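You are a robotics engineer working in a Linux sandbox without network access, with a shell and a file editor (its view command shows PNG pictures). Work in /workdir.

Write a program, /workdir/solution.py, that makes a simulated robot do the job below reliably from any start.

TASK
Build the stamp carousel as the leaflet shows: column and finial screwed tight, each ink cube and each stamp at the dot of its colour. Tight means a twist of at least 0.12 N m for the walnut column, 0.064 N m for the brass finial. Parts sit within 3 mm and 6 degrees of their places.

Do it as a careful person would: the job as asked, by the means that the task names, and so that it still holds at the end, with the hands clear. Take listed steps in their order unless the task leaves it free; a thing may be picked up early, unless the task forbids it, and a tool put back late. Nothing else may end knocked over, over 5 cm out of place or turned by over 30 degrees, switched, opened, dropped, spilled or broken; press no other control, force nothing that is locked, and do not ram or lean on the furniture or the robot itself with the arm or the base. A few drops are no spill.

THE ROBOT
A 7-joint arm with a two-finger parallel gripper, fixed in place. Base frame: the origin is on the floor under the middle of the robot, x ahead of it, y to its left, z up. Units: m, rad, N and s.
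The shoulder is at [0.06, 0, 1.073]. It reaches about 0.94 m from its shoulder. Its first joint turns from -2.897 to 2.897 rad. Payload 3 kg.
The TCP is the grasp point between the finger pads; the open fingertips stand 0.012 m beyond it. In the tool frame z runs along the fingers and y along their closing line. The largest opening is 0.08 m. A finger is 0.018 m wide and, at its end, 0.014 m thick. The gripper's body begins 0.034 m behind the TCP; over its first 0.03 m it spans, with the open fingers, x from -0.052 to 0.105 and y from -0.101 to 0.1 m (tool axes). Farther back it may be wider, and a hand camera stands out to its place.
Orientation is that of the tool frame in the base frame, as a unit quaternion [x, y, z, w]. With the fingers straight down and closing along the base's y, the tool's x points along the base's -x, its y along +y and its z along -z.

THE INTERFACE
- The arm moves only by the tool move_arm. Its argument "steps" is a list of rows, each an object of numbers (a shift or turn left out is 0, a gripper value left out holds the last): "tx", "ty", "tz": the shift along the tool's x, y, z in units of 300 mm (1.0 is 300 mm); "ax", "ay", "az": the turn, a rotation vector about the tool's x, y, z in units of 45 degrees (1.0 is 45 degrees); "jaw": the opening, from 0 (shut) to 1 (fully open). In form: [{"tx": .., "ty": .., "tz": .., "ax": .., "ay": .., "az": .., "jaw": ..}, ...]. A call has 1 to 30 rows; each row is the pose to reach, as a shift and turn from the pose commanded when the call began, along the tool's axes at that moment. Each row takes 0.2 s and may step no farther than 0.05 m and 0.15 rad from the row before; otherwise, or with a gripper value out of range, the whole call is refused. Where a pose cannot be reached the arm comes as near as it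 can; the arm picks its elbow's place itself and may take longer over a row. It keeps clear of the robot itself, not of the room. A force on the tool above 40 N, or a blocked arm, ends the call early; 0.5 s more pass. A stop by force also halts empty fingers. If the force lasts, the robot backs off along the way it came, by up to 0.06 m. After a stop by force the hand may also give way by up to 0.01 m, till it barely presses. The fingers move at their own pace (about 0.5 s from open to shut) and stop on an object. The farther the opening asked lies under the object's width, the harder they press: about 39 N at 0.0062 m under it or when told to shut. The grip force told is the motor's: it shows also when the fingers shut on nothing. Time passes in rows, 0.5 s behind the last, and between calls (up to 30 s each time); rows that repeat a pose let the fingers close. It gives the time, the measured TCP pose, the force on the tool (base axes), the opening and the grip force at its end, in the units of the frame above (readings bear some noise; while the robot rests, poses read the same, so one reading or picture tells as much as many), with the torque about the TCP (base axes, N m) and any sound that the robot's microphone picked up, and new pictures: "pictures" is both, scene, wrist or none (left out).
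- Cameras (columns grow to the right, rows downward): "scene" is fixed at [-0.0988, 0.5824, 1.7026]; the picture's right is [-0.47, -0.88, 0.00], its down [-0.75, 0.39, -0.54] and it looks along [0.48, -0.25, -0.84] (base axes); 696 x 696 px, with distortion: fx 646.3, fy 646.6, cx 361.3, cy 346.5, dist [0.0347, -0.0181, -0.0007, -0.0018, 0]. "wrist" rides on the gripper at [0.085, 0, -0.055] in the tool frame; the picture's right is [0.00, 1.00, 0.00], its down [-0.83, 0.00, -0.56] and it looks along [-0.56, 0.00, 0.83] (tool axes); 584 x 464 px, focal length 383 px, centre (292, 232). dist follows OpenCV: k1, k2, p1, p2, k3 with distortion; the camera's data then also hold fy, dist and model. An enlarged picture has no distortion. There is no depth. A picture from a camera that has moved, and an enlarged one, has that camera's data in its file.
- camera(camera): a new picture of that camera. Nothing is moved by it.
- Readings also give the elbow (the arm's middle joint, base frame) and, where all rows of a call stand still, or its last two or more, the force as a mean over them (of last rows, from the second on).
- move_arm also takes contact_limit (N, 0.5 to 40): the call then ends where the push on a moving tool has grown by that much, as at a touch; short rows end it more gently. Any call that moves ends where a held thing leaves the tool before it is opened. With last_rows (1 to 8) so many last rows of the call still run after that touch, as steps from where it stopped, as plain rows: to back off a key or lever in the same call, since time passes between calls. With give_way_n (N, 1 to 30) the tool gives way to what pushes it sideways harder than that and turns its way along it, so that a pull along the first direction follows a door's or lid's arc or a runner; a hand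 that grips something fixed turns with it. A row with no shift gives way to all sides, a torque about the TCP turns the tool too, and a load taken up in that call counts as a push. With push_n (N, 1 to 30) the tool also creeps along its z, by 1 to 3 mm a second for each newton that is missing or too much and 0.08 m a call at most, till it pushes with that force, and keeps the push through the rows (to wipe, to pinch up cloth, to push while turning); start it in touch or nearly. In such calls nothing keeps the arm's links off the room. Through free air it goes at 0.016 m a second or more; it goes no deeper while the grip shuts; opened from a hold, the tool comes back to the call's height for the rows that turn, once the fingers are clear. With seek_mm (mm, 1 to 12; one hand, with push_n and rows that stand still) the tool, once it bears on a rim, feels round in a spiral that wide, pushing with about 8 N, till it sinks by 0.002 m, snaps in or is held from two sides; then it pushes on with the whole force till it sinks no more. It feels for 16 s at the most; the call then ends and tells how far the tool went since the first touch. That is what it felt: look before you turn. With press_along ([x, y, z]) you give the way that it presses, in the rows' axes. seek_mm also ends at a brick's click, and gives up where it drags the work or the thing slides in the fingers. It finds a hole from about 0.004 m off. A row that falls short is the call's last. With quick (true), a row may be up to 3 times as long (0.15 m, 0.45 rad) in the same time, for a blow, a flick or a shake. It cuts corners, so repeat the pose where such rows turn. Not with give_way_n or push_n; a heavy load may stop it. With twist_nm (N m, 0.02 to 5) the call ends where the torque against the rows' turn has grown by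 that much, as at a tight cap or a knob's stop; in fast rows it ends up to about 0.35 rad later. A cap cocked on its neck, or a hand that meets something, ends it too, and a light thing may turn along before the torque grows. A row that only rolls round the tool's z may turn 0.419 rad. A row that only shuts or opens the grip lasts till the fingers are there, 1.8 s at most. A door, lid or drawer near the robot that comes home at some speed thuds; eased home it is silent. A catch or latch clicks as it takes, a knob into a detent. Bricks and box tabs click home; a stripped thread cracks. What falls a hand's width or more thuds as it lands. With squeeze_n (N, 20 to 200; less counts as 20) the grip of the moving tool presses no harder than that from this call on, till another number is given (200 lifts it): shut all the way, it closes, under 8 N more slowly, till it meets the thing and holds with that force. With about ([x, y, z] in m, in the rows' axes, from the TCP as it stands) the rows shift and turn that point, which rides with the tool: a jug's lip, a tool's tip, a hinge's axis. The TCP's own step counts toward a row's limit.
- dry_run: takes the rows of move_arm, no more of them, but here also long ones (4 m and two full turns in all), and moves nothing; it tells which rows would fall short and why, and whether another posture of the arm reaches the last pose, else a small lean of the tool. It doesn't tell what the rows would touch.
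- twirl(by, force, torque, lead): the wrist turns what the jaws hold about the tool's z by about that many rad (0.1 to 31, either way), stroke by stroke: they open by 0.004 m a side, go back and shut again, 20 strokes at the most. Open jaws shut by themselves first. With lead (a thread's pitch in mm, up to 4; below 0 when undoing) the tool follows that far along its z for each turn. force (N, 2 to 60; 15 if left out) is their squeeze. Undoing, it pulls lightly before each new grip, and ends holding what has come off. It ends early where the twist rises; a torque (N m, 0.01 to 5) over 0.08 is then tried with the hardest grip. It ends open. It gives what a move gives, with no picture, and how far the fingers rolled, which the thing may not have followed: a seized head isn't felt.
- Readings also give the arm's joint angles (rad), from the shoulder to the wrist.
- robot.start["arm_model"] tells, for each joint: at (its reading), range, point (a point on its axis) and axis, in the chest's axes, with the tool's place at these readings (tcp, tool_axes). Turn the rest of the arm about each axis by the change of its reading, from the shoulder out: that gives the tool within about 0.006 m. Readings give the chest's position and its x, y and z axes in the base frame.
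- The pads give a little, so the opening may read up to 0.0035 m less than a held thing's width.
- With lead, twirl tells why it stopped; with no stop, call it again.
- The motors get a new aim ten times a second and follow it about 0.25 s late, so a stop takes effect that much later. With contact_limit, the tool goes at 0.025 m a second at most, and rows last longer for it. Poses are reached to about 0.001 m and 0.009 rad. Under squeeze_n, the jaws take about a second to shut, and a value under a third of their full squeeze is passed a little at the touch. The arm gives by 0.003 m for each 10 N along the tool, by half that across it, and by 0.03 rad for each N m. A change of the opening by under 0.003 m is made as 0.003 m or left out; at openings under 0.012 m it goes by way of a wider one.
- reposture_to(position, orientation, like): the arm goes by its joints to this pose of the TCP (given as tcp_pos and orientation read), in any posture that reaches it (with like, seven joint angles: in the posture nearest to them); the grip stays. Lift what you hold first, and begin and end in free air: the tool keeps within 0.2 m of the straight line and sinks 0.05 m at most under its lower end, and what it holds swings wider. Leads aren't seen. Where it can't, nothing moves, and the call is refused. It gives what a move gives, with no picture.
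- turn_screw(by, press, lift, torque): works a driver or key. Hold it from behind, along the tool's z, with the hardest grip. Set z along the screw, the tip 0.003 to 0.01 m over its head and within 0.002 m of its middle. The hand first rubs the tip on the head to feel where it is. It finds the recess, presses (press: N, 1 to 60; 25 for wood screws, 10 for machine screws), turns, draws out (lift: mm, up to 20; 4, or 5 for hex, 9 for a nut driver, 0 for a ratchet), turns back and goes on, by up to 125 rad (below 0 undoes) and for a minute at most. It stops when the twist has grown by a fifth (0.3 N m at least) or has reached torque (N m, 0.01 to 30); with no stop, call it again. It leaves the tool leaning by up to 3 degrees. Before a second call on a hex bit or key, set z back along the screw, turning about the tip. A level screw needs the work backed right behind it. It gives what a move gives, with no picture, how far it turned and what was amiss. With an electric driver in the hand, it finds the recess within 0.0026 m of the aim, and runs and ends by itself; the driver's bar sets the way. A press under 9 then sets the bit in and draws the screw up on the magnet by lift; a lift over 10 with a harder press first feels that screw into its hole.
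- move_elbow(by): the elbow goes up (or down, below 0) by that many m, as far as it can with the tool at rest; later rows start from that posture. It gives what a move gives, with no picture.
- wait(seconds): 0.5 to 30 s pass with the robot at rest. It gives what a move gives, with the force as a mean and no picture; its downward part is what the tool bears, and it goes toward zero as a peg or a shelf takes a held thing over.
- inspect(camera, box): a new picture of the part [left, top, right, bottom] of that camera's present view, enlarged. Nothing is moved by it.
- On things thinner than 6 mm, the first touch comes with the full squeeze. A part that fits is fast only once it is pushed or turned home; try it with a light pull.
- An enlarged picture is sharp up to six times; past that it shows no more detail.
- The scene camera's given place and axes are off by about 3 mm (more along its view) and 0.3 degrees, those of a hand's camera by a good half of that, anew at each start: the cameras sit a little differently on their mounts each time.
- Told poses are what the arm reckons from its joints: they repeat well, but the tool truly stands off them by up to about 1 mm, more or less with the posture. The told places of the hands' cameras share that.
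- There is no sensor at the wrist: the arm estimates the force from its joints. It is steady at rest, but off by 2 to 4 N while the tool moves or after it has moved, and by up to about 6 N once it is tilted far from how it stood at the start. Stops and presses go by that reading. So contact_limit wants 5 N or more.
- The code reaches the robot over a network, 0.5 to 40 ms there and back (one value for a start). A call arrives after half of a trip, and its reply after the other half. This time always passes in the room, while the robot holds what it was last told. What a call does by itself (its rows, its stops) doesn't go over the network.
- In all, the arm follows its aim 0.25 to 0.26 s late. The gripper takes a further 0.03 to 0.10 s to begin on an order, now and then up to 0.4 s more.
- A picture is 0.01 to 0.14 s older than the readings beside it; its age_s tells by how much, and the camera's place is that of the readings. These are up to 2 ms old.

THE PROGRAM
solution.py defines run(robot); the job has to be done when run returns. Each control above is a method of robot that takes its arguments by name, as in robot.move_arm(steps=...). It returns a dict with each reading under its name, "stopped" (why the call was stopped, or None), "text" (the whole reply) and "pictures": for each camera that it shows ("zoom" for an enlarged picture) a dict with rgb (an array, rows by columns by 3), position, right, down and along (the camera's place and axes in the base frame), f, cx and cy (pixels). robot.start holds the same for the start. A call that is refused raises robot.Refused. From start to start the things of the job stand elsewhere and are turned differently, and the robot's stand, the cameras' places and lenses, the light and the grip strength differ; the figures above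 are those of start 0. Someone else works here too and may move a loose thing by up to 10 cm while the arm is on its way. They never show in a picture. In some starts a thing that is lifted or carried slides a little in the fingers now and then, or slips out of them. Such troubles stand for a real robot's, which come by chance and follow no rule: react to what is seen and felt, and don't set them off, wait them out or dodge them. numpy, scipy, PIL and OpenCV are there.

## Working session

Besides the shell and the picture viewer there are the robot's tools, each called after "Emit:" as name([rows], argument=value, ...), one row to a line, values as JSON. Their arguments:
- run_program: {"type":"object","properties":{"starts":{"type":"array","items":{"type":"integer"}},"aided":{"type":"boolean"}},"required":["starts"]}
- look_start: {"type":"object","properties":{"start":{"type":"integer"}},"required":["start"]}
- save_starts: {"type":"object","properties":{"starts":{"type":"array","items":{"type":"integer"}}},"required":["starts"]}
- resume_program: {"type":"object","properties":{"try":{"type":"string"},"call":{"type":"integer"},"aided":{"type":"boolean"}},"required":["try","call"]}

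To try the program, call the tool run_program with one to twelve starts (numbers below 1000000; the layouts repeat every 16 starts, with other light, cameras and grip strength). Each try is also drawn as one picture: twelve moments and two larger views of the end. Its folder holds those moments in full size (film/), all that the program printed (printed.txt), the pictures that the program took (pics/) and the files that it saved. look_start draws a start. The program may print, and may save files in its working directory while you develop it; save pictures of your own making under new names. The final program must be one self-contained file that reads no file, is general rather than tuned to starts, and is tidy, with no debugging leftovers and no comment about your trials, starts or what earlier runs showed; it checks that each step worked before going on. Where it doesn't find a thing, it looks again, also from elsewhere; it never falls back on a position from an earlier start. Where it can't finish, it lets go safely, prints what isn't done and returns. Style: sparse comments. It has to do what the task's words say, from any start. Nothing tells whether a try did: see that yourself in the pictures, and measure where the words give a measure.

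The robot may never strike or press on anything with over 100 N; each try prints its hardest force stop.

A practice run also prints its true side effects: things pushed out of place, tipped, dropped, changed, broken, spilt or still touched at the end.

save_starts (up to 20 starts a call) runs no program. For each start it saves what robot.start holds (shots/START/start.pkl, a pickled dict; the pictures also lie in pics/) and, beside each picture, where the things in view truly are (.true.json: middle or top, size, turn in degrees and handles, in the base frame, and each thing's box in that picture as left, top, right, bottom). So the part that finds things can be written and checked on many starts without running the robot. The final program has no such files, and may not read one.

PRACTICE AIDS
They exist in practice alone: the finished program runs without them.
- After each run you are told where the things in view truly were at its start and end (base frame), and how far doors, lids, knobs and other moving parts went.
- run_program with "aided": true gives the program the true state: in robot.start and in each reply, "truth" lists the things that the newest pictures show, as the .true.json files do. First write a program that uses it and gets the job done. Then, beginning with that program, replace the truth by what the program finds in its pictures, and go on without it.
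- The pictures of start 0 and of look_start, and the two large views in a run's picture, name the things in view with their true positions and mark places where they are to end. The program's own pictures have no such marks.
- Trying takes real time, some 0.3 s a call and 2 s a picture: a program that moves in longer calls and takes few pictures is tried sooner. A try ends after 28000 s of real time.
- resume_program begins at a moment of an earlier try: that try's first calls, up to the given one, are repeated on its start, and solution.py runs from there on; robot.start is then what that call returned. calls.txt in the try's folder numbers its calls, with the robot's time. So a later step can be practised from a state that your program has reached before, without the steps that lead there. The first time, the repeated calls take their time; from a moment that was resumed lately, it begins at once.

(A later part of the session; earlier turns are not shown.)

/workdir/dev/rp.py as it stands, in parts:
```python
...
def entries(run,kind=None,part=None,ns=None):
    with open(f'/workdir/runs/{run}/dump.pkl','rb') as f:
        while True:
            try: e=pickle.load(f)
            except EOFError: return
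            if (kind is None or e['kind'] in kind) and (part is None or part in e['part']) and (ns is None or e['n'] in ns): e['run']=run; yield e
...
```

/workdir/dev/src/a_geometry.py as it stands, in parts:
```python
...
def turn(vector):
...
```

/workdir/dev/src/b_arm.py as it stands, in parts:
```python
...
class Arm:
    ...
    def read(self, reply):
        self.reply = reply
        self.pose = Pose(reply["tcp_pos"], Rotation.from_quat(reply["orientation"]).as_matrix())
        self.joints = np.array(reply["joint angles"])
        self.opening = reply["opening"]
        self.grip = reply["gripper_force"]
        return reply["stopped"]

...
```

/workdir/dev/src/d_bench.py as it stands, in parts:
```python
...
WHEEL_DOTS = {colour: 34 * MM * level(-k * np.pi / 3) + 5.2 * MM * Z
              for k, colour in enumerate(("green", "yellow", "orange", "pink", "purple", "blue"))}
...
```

```bash
cd /workdir/dev; cat > chk.py <<'E'
from rp import *
for run in sys.argv[1:]:
    T=list(entries(run))[-1]['truth']; w=T['notched wheel']; c=(np.array(w['centre'])+T['brass finial']['centre'])/2; out=[]
    E=np.array([turn(-Z*np.radians(w['yaw']+90-60*k))@(np.array(T[col+' flower stamp']['centre'])-c)*1e3-[60,0,0] for k,col in enumerate(WHEEL_DOTS)])
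    L=open(f'/workdir/runs/{run}/log.txt').read()
    print(run,'rad',E[:,0],'tan',E[:,1],'tilts',max(T[col+' flower stamp']['tilt'] for col in WHEEL_DOTS),'lowers',L.count('lowered'),'dry',L.count('DRY'),'unw',L.count('UNWIND'),L.split()[-1])
E
python3 chk.py 017_start{1,14,10} 019_start{2,7,8,11,12,13}; cd ..; f(){ n=$(grep -m1 TROUBLE runs/$1/log.txt | awk '{print $1}'); W=160 dev/lg $1 $((n-$2)) $((n+$3)) | grep -v 'see [a-z]* \(stamp\|column\|finial\)\|see wheel\|UNWIND\|reposture' | grep -E "$4"; echo; }; f 019_start12 40 130 'black|lower|TROUB|put_|foot' | head -40;  f 019_start13 14 18 'black|TROUB|move_arm'; f 019_start11 14 18 'blue|TROUB|move_arm'
```

```text
017_start1 rad [ 0.1  0.2  0.6 -0.9  0.2  0.4] tan [ 0.5  0.4 -1.4  0.8  0.4 -0.4] tilts 0 lowers 16 dry 0 unw 1 56
017_start14 rad [ 0.7  1.1 -0.2 -0.5 -0.2  0.4] tan [-0.6 -1.  -0.2  0.3 -1.5 -1. ] tilts 0 lowers 35 dry 0 unw 6 70
017_start10 rad [ 0.3  0.  -0.6  0.4  0.4  0.2] tan [ 0.3 -0.4 -0.1 -0.7  0.5  0.5] tilts 0 lowers 14 dry 0 unw 2 49
019_start2 rad [0.4 0.6 0.1 0.7 0.4 0.1] tan [ 0.7  0.4 -0.  -0.3 -0.6  1.4] tilts 0 lowers 14 dry 77 unw 13 63
019_start7 rad [ 0.9  1.6 -0.5 -0.5 -0.3  0.1] tan [ 0.7 -0.1 -0.4  0.8 -0.6 -1.7] tilts 0 lowers 15 dry 91 unw 15 60
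019_start8 rad [ 1.1  1.7 -0.3 -1.1  0.2  0.3] tan [-1.6 -0.6  0.5  0.2  1.1 -0.3] tilts 0 lowers 15 dry 91 unw 14 61
019_start11 rad [-1.3 -0.9 -0.4 -0.1 -0.9 -0.4] tan [-1.2 -1.1 -0.1 -0.5 -1.1 -0.1] tilts 0 lowers 16 dry 94 unw 14 85
019_start12 rad [ 0.5 -0.6  0.8 -0.8  0.6 -0. ] tan [-1.6  1.3 -0.3  0.3 -1.3 -1. ] tilts 0 lowers 23 dry 90 unw 16 93
019_start13 rad [ 0.5  0.2  0.4 -0.9 -1.7  0.8] tan [-0.2 -0.8 -1.6  0.  -1.9 -0.7] tilts 0 lowers 15 dry 105 unw 19 71
 63 78.0 load black cube e0.69 d [-0. 0.1 0.6] rot [-0. 0. 0.4] p [0.3 0.1 21.7] [-0.5 -0.9 -0.2] tt0
 64 78.0 see foot e0.69 c0.50 [238.6 580.5 764.3] t0.1 y-0.3 ERR [-1.4 -0.5 0.3] tt0
 70 87.3 lowered to 4.5
 72 88.6 load black cube e0.69 d [-1.6 -0.3 0.8] rot [0.1 -1.3 -0.3] p [-1.4 -0.2 22.5] [0. 1. -0.5] tt0
 78 97.2 lowered to 4.0
 80 98.5 load black cube e0.69 d [0. 0. 0.3] rot [-0. -0. 0.2] p [-1.3 -0.2 22.8] [-0.1 0.6 -1.2] tt2
 86 107.5 lowered to -1.8
 97 122.6 see black cube e0.49 c0.03 [196.5 626.3 772.7] t0.0 y-0.1 ERR [0.5 0.3 1.7] tt0
 97 122.6 TROUBLE the black cube is not in its place
 110 136.4 see foot e0.49 c1.00 [240.5 581.2 764.3] t0.1 y-0.4 ERR [0.5 0.2 0.3] tt0
 110 136.4 see black cube e0.53 c0.74 [196.5 627.9 766.2] t0.0 y0.6 ERR [0.5 1.9 -4.8] tt0
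 118 154.3 see black cube e0.51 c0.00 [196.3 625.3 771.5] t0.0 y0.4 ERR [0.3 -0.7 0.5] tt0
 118 154.3 FIND black cube
 119 154.3 see black cube e0.51 c0.07 [283.8 625.5 773.2] t180.0 y179.4 ERR [87.8 -0.5 2.2] tt0
 129 165.0 see black cube e0.49 c0.74 [197.5 623.5 773.7] t0.0 y1.1 ERR [1.5 -2.5 2.7] tt0
 138 179.5 see black cube e0.63 c0.02 [196.3 625.3 771.4] t0.0 y0.1 ERR [0.3 -0.7 0.4] tt0
 138 179.5 take black cube 14 [0. 0.] aside 0 lean 0
 153 196.2 load black cube e0.74 d [-0. 0.1 0.1] rot [-0. 0. 0.4] p [0.2 0.1 21.2] [-0.8 0.1 0. ] tt0
 154 196.2 see foot e0.65 c0.50 [238.6 580.5 764.3] t0.1 y-0.3 ERR [-1.4 -0.5 0.3] tt0
 160 205.4 lowered to 4.5
 162 206.7 load black cube e0.62 d [-0. 0.1 0.3] rot [0. -0. 0.1] p [0.1 0.2 21.4] [-0.7 -0.7 -0.2] tt0
 167 214.8 lowered to -1.2
 178 230.0 see black cube e0.51 c0.00 [197. 625.1 771.6] t0.0 y0.2 ERR [-0. 0.1 0.6] tt0
 178 230.0 TROUBLE the black cube is not in its place
 191 244.1 see foot e0.47 c1.00 [240.8 581.4 764.3] t0.1 y-0.3 ERR [0.8 0.4 0.3] tt0
 191 244.1 see black cube e0.54 c0.76 [197.4 625.5 770. ] t0.0 y0.9 ERR [0.4 0.5 -1. ] tt0
 199 262.8 see black cube e0.55 c-0.01 [196.7 625. 770.7] t0.0 y0.1 ERR [-0.3 0. -0.3] tt0
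 199 262.8 FIND black cube
 200 262.8 see black cube e0.45 c0.06 [282.6 623.8 774.5] t0.0 y-0.2 ERR [85.6 -1.2 3.5] tt0
 210 273.6 see black cube e0.49 c0.74 [198.3 623.8 772.9] t0.0 y0.4 ERR [1.3 -1.2 1.9] tt0
 219 288.3 see black cube e0.63 c0.03 [196.8 625.2 771.4] t0.0 y-0.1 ERR [-0.2 0.2 0.4] tt0
 219 288.3 take black cube 14 [0. 0.] aside 0 lean 0

 61 77.0 see black cube e0.74 c0.06 [49.2 469.5 759.9] t0.0 y68.2 ERR [-0.8 -0.5 0.9] tt0
 61 77.0 take black cube 14 [0. 0.] aside 0 lean 0
 70 89.5 TROUBLE the fingers did not close on the black cube
 83 105.3 see black cube e0.10 c0.00 [42.6 462.9 765.8] t0.0 y71.3 ERR [70.6 -61.1 6.8] tt0
 83 105.3 see black cube e0.59 c0.74 [-28.4 522.9 760.5] t0.0 y61.5 ERR [-0.4 -1.1 1.5] tt0

 92 114.0 STEP install blue cube
 101 127.4 see blue cube e0.80 c0.96 [174.7 655.8 759.6] t0.0 y7.9 ERR [-1.3 -0.2 0.6] tt0
 101 127.4 take blue cube 14 [0. 0.] aside 0 lean 0
 106 134.3 TROUBLE the fingers did not close on the blue cube
 119 147.9 see blue cube e0.22 c0.00 [181.7 664.6 766.1] t0.0 y-0.2 ERR [92.7 16.6 7.1] tt0
 119 147.9 see blue cube e0.60 c0.94 [88.3 646.6 759.3] t0.0 y12.2 ERR [-0.7 -1.4 0.3] tt0
```

```bash
cd /workdir; ls; ls dev dev/src; wc -l dev/src/* solution.py; cat dev/build.sh; cat dev/lg
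```

```text
dev
pics
runs
shots
solution.py
start0
dev:
all.png
build.sh
chk.py
colstat.py
core.py
d2.py
data.py
dbg.py
ed.py
k1.txt
k2.txt
kin.sh
leaf.png
leaf.py
lg
lib0.py
lib1.py
meas.py
meas2.py
meas3.py
mont.py
off.py
p1.prof
rp.py
src
src_v1
survey_tail.py
t.jpg
t.png
t1.py
t1237.png
t1385.png
t2.png
t3.png
t4.png
t5.png
t_close.py
t_col.py
t_dbg.py
t_err.py
t_err2.py
t_fin.py
t_kin.py
t_leaf.py
t_leaf2.py
t_pl.py
t_pl2.py
t_plan.py
t_survey.py
t_wh.py
tail.py
x_push.py
x_still.py

dev/src:
a_geometry.py
b_arm.py
c_vision.py
d_bench.py
e_plan.py
f_worker.py
g_job.py
   254 dev/src/a_geometry.py
   148 dev/src/b_arm.py
   296 dev/src/c_vision.py
   283 dev/src/d_bench.py
   219 dev/src/e_plan.py
   334 dev/src/f_worker.py
   250 dev/src/g_job.py
  1867 solution.py
  3651 total
#!/bin/bash
cd /workdir; cat dev/src/[a-z]_*.py > dev/core.py
if [ "$1" = final ]; then cp dev/core.py solution.py; else cat dev/core.py dev/tail.py $1 > solution.py; fi
#!/bin/bash
# lg RUN [from to]: condensed log
sed -e 's/  */ /g' -e 's/\[ /[/g' /workdir/runs/$1/log.txt | awk -v a=${2:-0} -v b=${3:-99999} '$1>=a && $1<=b' | grep -E -e "${G:-.}" | cut -c1-${W:-150}
```

```bash
cd /workdir/dev; cat src/a_geometry.py src/b_arm.py
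```

```text
"""Builds the stamp carousel: ink cubes, column, wheel, finial and stamps, in the leaflet's order."""
import contextlib
import functools
import itertools

import cv2
import numpy as np
from scipy.spatial import ConvexHull
from scipy.spatial.transform import Rotation

MM = 1e-3
X, Y, Z = np.eye(3)
norm = np.linalg.norm


class Trouble(Exception):
    """A step did not work out; it may be tried again."""


# ---------------------------------------------------------------- geometry

def turn(vector):
    angle = norm(vector)
    if angle < 1e-12:
        return np.eye(3)
    x, y, z = np.asarray(vector) / angle
    k = np.array([[0, -z, y], [z, 0, -x], [-y, x, 0]])
    return np.eye(3) + np.sin(angle) * k + (1 - np.cos(angle)) * k @ k


def turn_vector(R):
    return Rotation.from_matrix(R).as_rotvec()


def unit(v):
    return v / (norm(v, axis=-1, keepdims=True) + 1e-12)


def angle_between(a, b):
    return np.arccos(np.clip(unit(a) @ unit(b), -1, 1))


def swing(a, b):
    """The least turn vector that takes direction a to direction b."""
    return unit(np.cross(a, b)) * angle_between(a, b)


def wrap(angle, period=2 * np.pi):
    return (angle + period / 2) % period - period / 2


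def heading(v):
    return np.arctan2(v[1], v[0])


def level(angle):
    return np.array([np.cos(angle), np.sin(angle), 0.0])


def tool_down(yaw):
    """Fingers straight down, with the tool's x (the camera's side) heading along yaw."""
    return turn(Z * yaw) @ np.diag([1.0, -1.0, -1.0])


class Pose:
    def __init__(self, p, R=None):
        self.p = np.array(p, float)
        self.R = np.eye(3) if R is None else R

    def __matmul__(self, other):
        return Pose(self.place(other.p), self.R @ other.R)

    def __add__(self, shift):
        return Pose(self.p + shift, self.R)

    def inverse(self):
        return Pose(-self.p @ self.R, self.R.T)

    def place(self, points):
        return self.p + points @ self.R.T

    def local(self, points):
        return (points - self.p) @ self.R

    def turned(self, vector, about):
        R = turn(vector)
        return Pose(about + R @ (self.p - about), R @ self.R)

    def is_near(self, other, distance, angle):
        return norm(self.p - other.p) < distance and norm(turn_vector(other.R @ self.R.T)) < angle

    @property
    def axis(self):
        return self.R[:, 2]

    @property
    def yaw(self):
        return heading(self.R[:, 0])

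    @property
    def tilt(self):
        return angle_between(self.axis, Z)


# ---------------------------------------------------------------- shapes of the kit (in mm)

def ring(r, z, centre=(0, 0), n=36):
    a = np.arange(n) * 2 * np.pi / n
    return np.c_[centre[0] + r * np.cos(a), centre[1] + r * np.sin(a), np.full(n, z)]


def square(half, z, centre=(0, 0)):
    return np.array([(centre[0] + half * x, centre[1] + half * y, z) for x, y in ((1, 1), (-1, 1), (-1, -1), (1, -1))])


def lathe(*profile):
    return np.vstack([ring(r, z) for r, z in profile])


def block(xs, ys, zs):
    return np.array(list(itertools.product(xs, ys, zs)), float)


def closed(points):
    return np.vstack([points, points[:1]])


def along_line(line, spacing):
    """Evenly spaced points of a polyline, with its direction there."""
    length = np.r_[0, np.cumsum(norm(np.diff(line, axis=0), axis=1))]
    n = max(2, int(round(length[-1] / spacing)))
    at = (np.arange(n) + 0.5) * length[-1] / n
    i = np.clip(np.searchsorted(length, at) - 1, 0, len(line) - 2)
    direction = unit(line[i + 1] - line[i])
    return line[i] + direction * (at - length[i])[:, None], direction


class Shape:
    """Convex pieces, and the creases and printed edges that show on them."""

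    def __init__(self, pieces, creases=(), spacing=2.0):
        self.pieces = [piece * MM for piece in pieces]
        hulls = [ConvexHull(piece) for piece in self.pieces]
        self.planes = [np.unique(np.round(hull.equations, 6), axis=0) for hull in hulls]
        self.corners = np.vstack(self.pieces)
        low, high = self.corners.min(0), self.corners.max(0)
        self.middle = (low + high) / 2
        self.radius = norm(self.corners - self.middle, axis=1).max()
        lines = [along_line(line * MM, spacing * MM) for line in creases]
        self.creases = [np.vstack([line[k] for line in lines] + [np.zeros((0, 3))]) for k in (0, 1)]
        wires = np.vstack([self.corners] + [
            along_line(hull.points[pair], 4 * MM)[0]
            for hull in hulls for face in hull.simplices for pair in (face[:2], face[1:], face[::2])])
        self.skin = wires[np.unique(np.round(wires / (4 * MM)), axis=0, return_index=True)[1]]

    def gap(self, points):
        return np.min([(points @ planes[:, :3].T + planes[:, 3]).max(1) for planes in self.planes], axis=0)

    def hides(self, points, eye, shrink=0.3 * MM):
        """Which of the points lie behind or inside the shape, as seen from the eye."""
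        hidden = np.zeros(len(points), bool)
        for planes in self.planes:
            height = points @ planes[:, :3].T + planes[:, 3] + shrink
            slope = (eye - points) @ planes[:, :3].T
            at = -height / np.where(abs(slope) < 1e-12, 1e-12, slope)
            enters = np.where(slope < 0, at, 0).max(1)
            leaves = np.where(slope < 0, 1, at).min(1)
            hidden |= np.maximum(enters, 0) < np.minimum(leaves, 1)
        return hidden


def rings(*circles):
    return [closed(ring(r, z)) for r, z in circles]


def rounded_box(half, low, high, r):
    points = []
    for up, around in itertools.product(np.radians([0, 45, 90]), np.radians([0, 45, 90])):
        x, y = half - r + r * np.cos(up) * np.array([np.cos(around), np.sin(around)])
        rise = r * (1 - np.sin(up))
        points.append(block((-x, x), (-y, y), (low + rise, high - rise)))
    return np.unique(np.round(np.vstack(points), 6), axis=0)


RECESSES = [(44, 44), (-44, 44), (-44, -44), (44, -44)]
FOOT_TOP, RECESS_FLOOR, CUBE_HEIGHT = 18 * MM, 12.5 * MM, 21 * MM
COLUMN_SHOULDER, COLUMN_TOP, FINIAL_SEAT = 95 * MM, 125 * MM, 116.3 * MM
WHEEL_DISC, STAMP_RADIUS, KNOB_UNDERSIDE, STAMP_LIFT = 5 * MM, 60 * MM, 45.5 * MM, 14 * MM


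def foot_shape():
    slab = rounded_box(75, 0, 12.4, 2.5)
    bars = [(-72, -60.75), (-27.25, 27.25), (60.75, 72)]
    plate = [block(bar, (-72, 72), (12, 18)) for bar in bars] + [block((-72, 72), bar, (12, 18)) for bar in bars]
    creases = [closed(square(71.9, 18))]
    for centre in RECESSES:
        creases += [closed(square(16.75, 18, centre)), closed(ring(10.9, 12.6, centre))]
    return Shape([slab, *plate, lathe((4, 18), (4, 29), (2.9, 30))], creases, 3.0)


def wheel_shape():
    rim = np.radians(np.linspace(4.6, 55.4, 7))
    sector = [(79.6 * np.cos(a), 79.6 * np.sin(a)) for a in rim] + [(10.8, 6.25)]
    sector = np.array([(x, y, z) for x, y in sector for z in (0, 5)])
    notch = np.array([(73, 6.25, 5), (53, 6.25, 5), (53, -6.25, 5), (73, -6.25, 5)])
    pieces, creases = [lathe((53, 0), (53, 5)), lathe((15, 5), (15, 19), (14, 20))], rings((6.4, 20), (15, 5.1))
    for k in range(6):
        R = turn(Z * k * np.pi / 3)
        pieces.append(sector @ R.T)
        creases += [notch @ R.T, closed(ring(8.45, 5.2, (34, 0))) @ R.T]
    return Shape(pieces, creases, 2.5)


SHAPES = {
    "foot": foot_shape(),
    "wheel": wheel_shape(),
    "cube": Shape([rounded_box(16, 10, 21, 1.2), rounded_box(15.5, 0, 11, 1.0)],
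                  [closed(square(15.8, 20.2)), closed(square(16, 10.8))]),
    "stamp": Shape([lathe((16, 1), (16, 12), (5, 17)), lathe((5, 16), (5, 45)),
                    lathe((9, 44), (12, 47), (12, 58.5), (8, 64))], rings((16, 12), (5, 17), (8, 64))),
    "column": Shape([lathe((14, 0), (14, 4), (11, 7)), lathe((11, 6), (11, 89)), lathe((11, 88), (14, 92), (14, 95)),
                     lathe((6, 94), (6, 115), (4.5, 116.5)), lathe((3, 116), (3, 124), (2, 125))],
                    rings((14, 4), (14, 95), (6, 95), (6, 115))),
    "finial": Shape([lathe((9, 0), (13, 4), (13, 16), (8, 21))], rings((9, 0), (13, 4), (13, 16), (8, 21))),
    "peg": Shape([lathe((4, 0), (4, 13))]),
    "leaflet": Shape([np.vstack([block((-230, 230), (0, 150), [0]), block((-230, 230), [120], [280])])]),
}
BOARD_HALF, BOARD_THICKNESS, MAT_HALF_WIDTH = np.array([380, 135]) * MM, 9 * MM, 130 * MM


# ---------------------------------------------------------------- shape of the hand (tool frame, mm)

HAND_BODY = [block((-22, 22), (-103, 103), (-60, -34)), block((-31, 31), (-106, 106), (-118, -55)),
             block((-53, -28), (-18, 18), (-84, -44)), block((20, 85), (-10, 10), (-102, -68)),
             block((76, 110), (-14, 14), (-85, -49)), block((-46, 46), (-95, 95), (-165, -110))]


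@functools.cache
def hand_boxes(opening):
    half = opening / 2 / MM
    parts = (((-9, 9), (0, 14.5), (-6, 12)), ((-10, 10), (3, 21), (-16, -6)), ((-11, 11), (8, 27), (-35, -16)))
    fingers = [block(xs, np.sort(side * (half + np.array(ys))), zs) for side in (-1, 1) for xs, ys, zs in parts]
    return np.array(HAND_BODY + fingers) * MM


def finger_shape(opening):
    half = opening / 2 / MM
    pieces = []
    for side in (-1, 1):
        pad = block((-9.3, 9.3), side * (half + np.array([0.6, 15])), (-6, 12.3))
        arm = np.vstack([block((-10, 10), side * (half + np.array([7, 15])), [-5]),
                         block((-11.5, 11.5), side * (half + np.array([13, 28])), (-35, -24))])
        pieces += [pad, arm]
    return Shape(pieces)


# ---------------------------------------------------------------- the arm

STANDING_ROWS = 3  # let the arm come to rest
HANDY_YAW = 3.9  # of the tool against the arm's bearing, with the wrist in the middle of its range


class Chain:
    """The arm's kinematics. In its plain posture the elbow is on top and the wrist is not folded over."""
    PLAIN_LOW = np.array([-2.75, -1.6, -1, 0.62, -1.5, -0.3, -3.35])
    PLAIN_HIGH = np.array([2.75, 1.6, 1, 2.95, 1.5, 2.95, 1.8])

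    def __init__(self, start):
        model = start["arm_model"]
        chest = Pose(start["chest position"], np.array(start["chest axes"], float).T)
        self.at = np.array(model["at"])
        self.points = chest.place(np.array(model["point"]))
        self.axes = unit(np.array(model["axis"]) @ chest.R.T)
        self.tool = Pose(start["tcp_pos"], Rotation.from_quat(start["orientation"]).as_matrix())
        self.shoulder = self.points[0]
        self.low, self.high = np.array(model["range"]).T + [[0.06], [-0.06]]

    def forward(self, q):
        link, points, axes = Pose(np.zeros(3)), [], []
        for point, axis, change in zip(self.points, self.axes, q - self.at):
            points.append(link.place(point))
            axes.append(link.R @ axis)
            link = link.turned(axes[-1] * change, points[-1])
        return link @ self.tool, np.array(points), np.array(axes)

    def bearing(self, p):
        return heading(p - self.shoulder)

    def forearm(self, q):
        """Centres of balls that cover the forearm and the wrist."""
        _, points, axes = self.forward(q)
        line = points[3] + np.linspace(0.25, 1, 7)[:, None] * (points[5] - points[3])
        housing = points[6] + axes[6] * (axes[6] @ (points[5] - points[6]))
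        return np.vstack([line + 0.06 * axes[5], line - 0.06 * axes[5], housing])

    def reach(self, q, pose, free=slice(None)):
        """Joint angles for a tool pose, got by the least change of the free joints, as the arm itself does it."""
        q = np.array(q)
        for _ in range(30):
            tool, points, axes = self.forward(q)
            error = np.r_[pose.p - tool.p, 0.3 * turn_vector(pose.R @ tool.R.T)]
            if norm(error) < 1e-3:
                return q
            J = np.hstack([np.cross(axes, tool.p - points), 0.3 * axes]).T[:, free]
            step = J.T @ np.linalg.solve(J @ J.T + 1e-4 * np.eye(6), error)
            q[free] += step * min(1, 0.5 / abs(step).max())
            q[3] = max(q[3], self.PLAIN_LOW[3] - 0.08)
        return None

    def solve(self, pose):
        """Joint angles of the plain posture for a tool pose, or None if it is not comfortably within reach."""
        wrist = pose.p - 0.21 * pose.axis
        if not 0.2 < norm(wrist - self.shoulder) < 0.81:
            return None
        bearing = self.bearing(wrist)
        roll = wrap(bearing + np.pi - lean_and_yaw(pose.R)[1] + 0.8) - 0.8
        q = self.reach([bearing, 0.4, 0, 1.9, 0, 0.8, roll], pose, [0, 1, 3, 4, 5, 6])
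        return q if q is not None and np.all((self.PLAIN_LOW < q) & (q < self.PLAIN_HIGH)) else None


def lean_and_yaw(R):
    lean = swing(-Z, R[:, 2])
    return lean, heading(turn(-lean) @ R[:, 0])


def glide(a, b, yaw_hint=0.0, shift=0.04, angle=0.12):
    """Poses from a to b; of the ways round, the one whose change of yaw is nearest to the hint."""
    (lean_a, yaw_a), (lean_b, yaw_b) = lean_and_yaw(a.R), lean_and_yaw(b.R)
    change = yaw_hint + wrap(yaw_b - yaw_a - yaw_hint)
    n = int(max(norm(b.p - a.p) / shift, (abs(change) + norm(lean_b - lean_a)) / angle)) + 1
    return [Pose(a.p + (b.p - a.p) * t, turn(lean_a + (lean_b - lean_a) * t) @ tool_down(yaw_a + change * t))
            for t in np.arange(1, n + 1) / n]


class Arm:
    FULL_OPENING = 0.08

    def __init__(self, robot):
        self.robot = robot
        self.chain = Chain(robot.start)
        self.read(robot.start)

    def read(self, reply):
        self.reply = reply
        self.pose = Pose(reply["tcp_pos"], Rotation.from_quat(reply["orientation"]).as_matrix())
        self.joints = np.array(reply["joint angles"])
        self.opening = reply["opening"]
        self.grip = reply["gripper_force"]
        return reply["stopped"]

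    def rows(self, poses):
        steps = [self.pose.inverse() @ pose for pose in poses]
        values = [np.r_[step.p / 0.3, turn_vector(step.R) / (np.pi / 4)].tolist() for step in steps]
        return [dict(zip(("tx", "ty", "tz", "ax", "ay", "az"), row)) for row in values]

    def would_reach(self, poses):
        some = poses[::-(len(poses) // 30 + 1)][::-1]
        return "would fall short" not in self.robot.dry_run(steps=self.rows(some))

    def follow(self, poses, **options):
        """Runs through the poses; returns why the arm stopped early, if it did."""
        poses = glide(self.pose, poses[0], shift=0.049, angle=0.145)[:-1] + poses
        calls = -(-len(poses) // 22)
        size = -(-len(poses) // calls)
        for first in range(0, len(poses), size):
            some = poses[first:first + size]
            stopped = self.read(self.robot.move_arm(steps=self.rows(some), pictures="none", **options))
            if stopped:
                return stopped
            if not self.pose.is_near(some[-1], 8 * MM, 0.05):
                return "the arm fell short"
        return None

    def move(self, pose, shift=0.03, **options):
        return self.follow(glide(self.pose, pose, shift=shift) + [pose] * STANDING_ROWS, **options)

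    def settle(self, pose):
        for share in (0.8, 0.6, 0.5, 0.5):
            if self.pose.is_near(pose, 0.4 * MM, 0.006):
                break
            stopped = self.move(pose + (self.pose.p - pose.p) * (1 - share))
            if stopped:
                return stopped
        return None

    def creep(self, pose, limit=6, shift=2 * MM):
        """A slow, straight move that ends at a touch."""
        return self.follow(glide(self.pose, pose, shift=shift), contact_limit=limit)

    def set_jaws(self, opening):
        row = {"jaw": float(min(opening / self.FULL_OPENING, 1))}
        self.read(self.robot.move_arm(steps=[row, row], pictures="none"))

    def reposture(self, pose):
        return self.read(self.robot.reposture_to(
            position=pose.p.tolist(), orientation=Rotation.from_matrix(pose.R).as_quat().tolist(),
            like=self.chain.solve(pose).tolist()))

    def twirl(self, by, lead, torque):
        """Returns how far the fingers rolled, and whether they met that torque."""
        stopped = self.read(self.robot.twirl(by=by, lead=lead, torque=torque))
        return abs(self.reply.get("fingers rolled", 0)), "torque asked for" in (stopped or "")
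```

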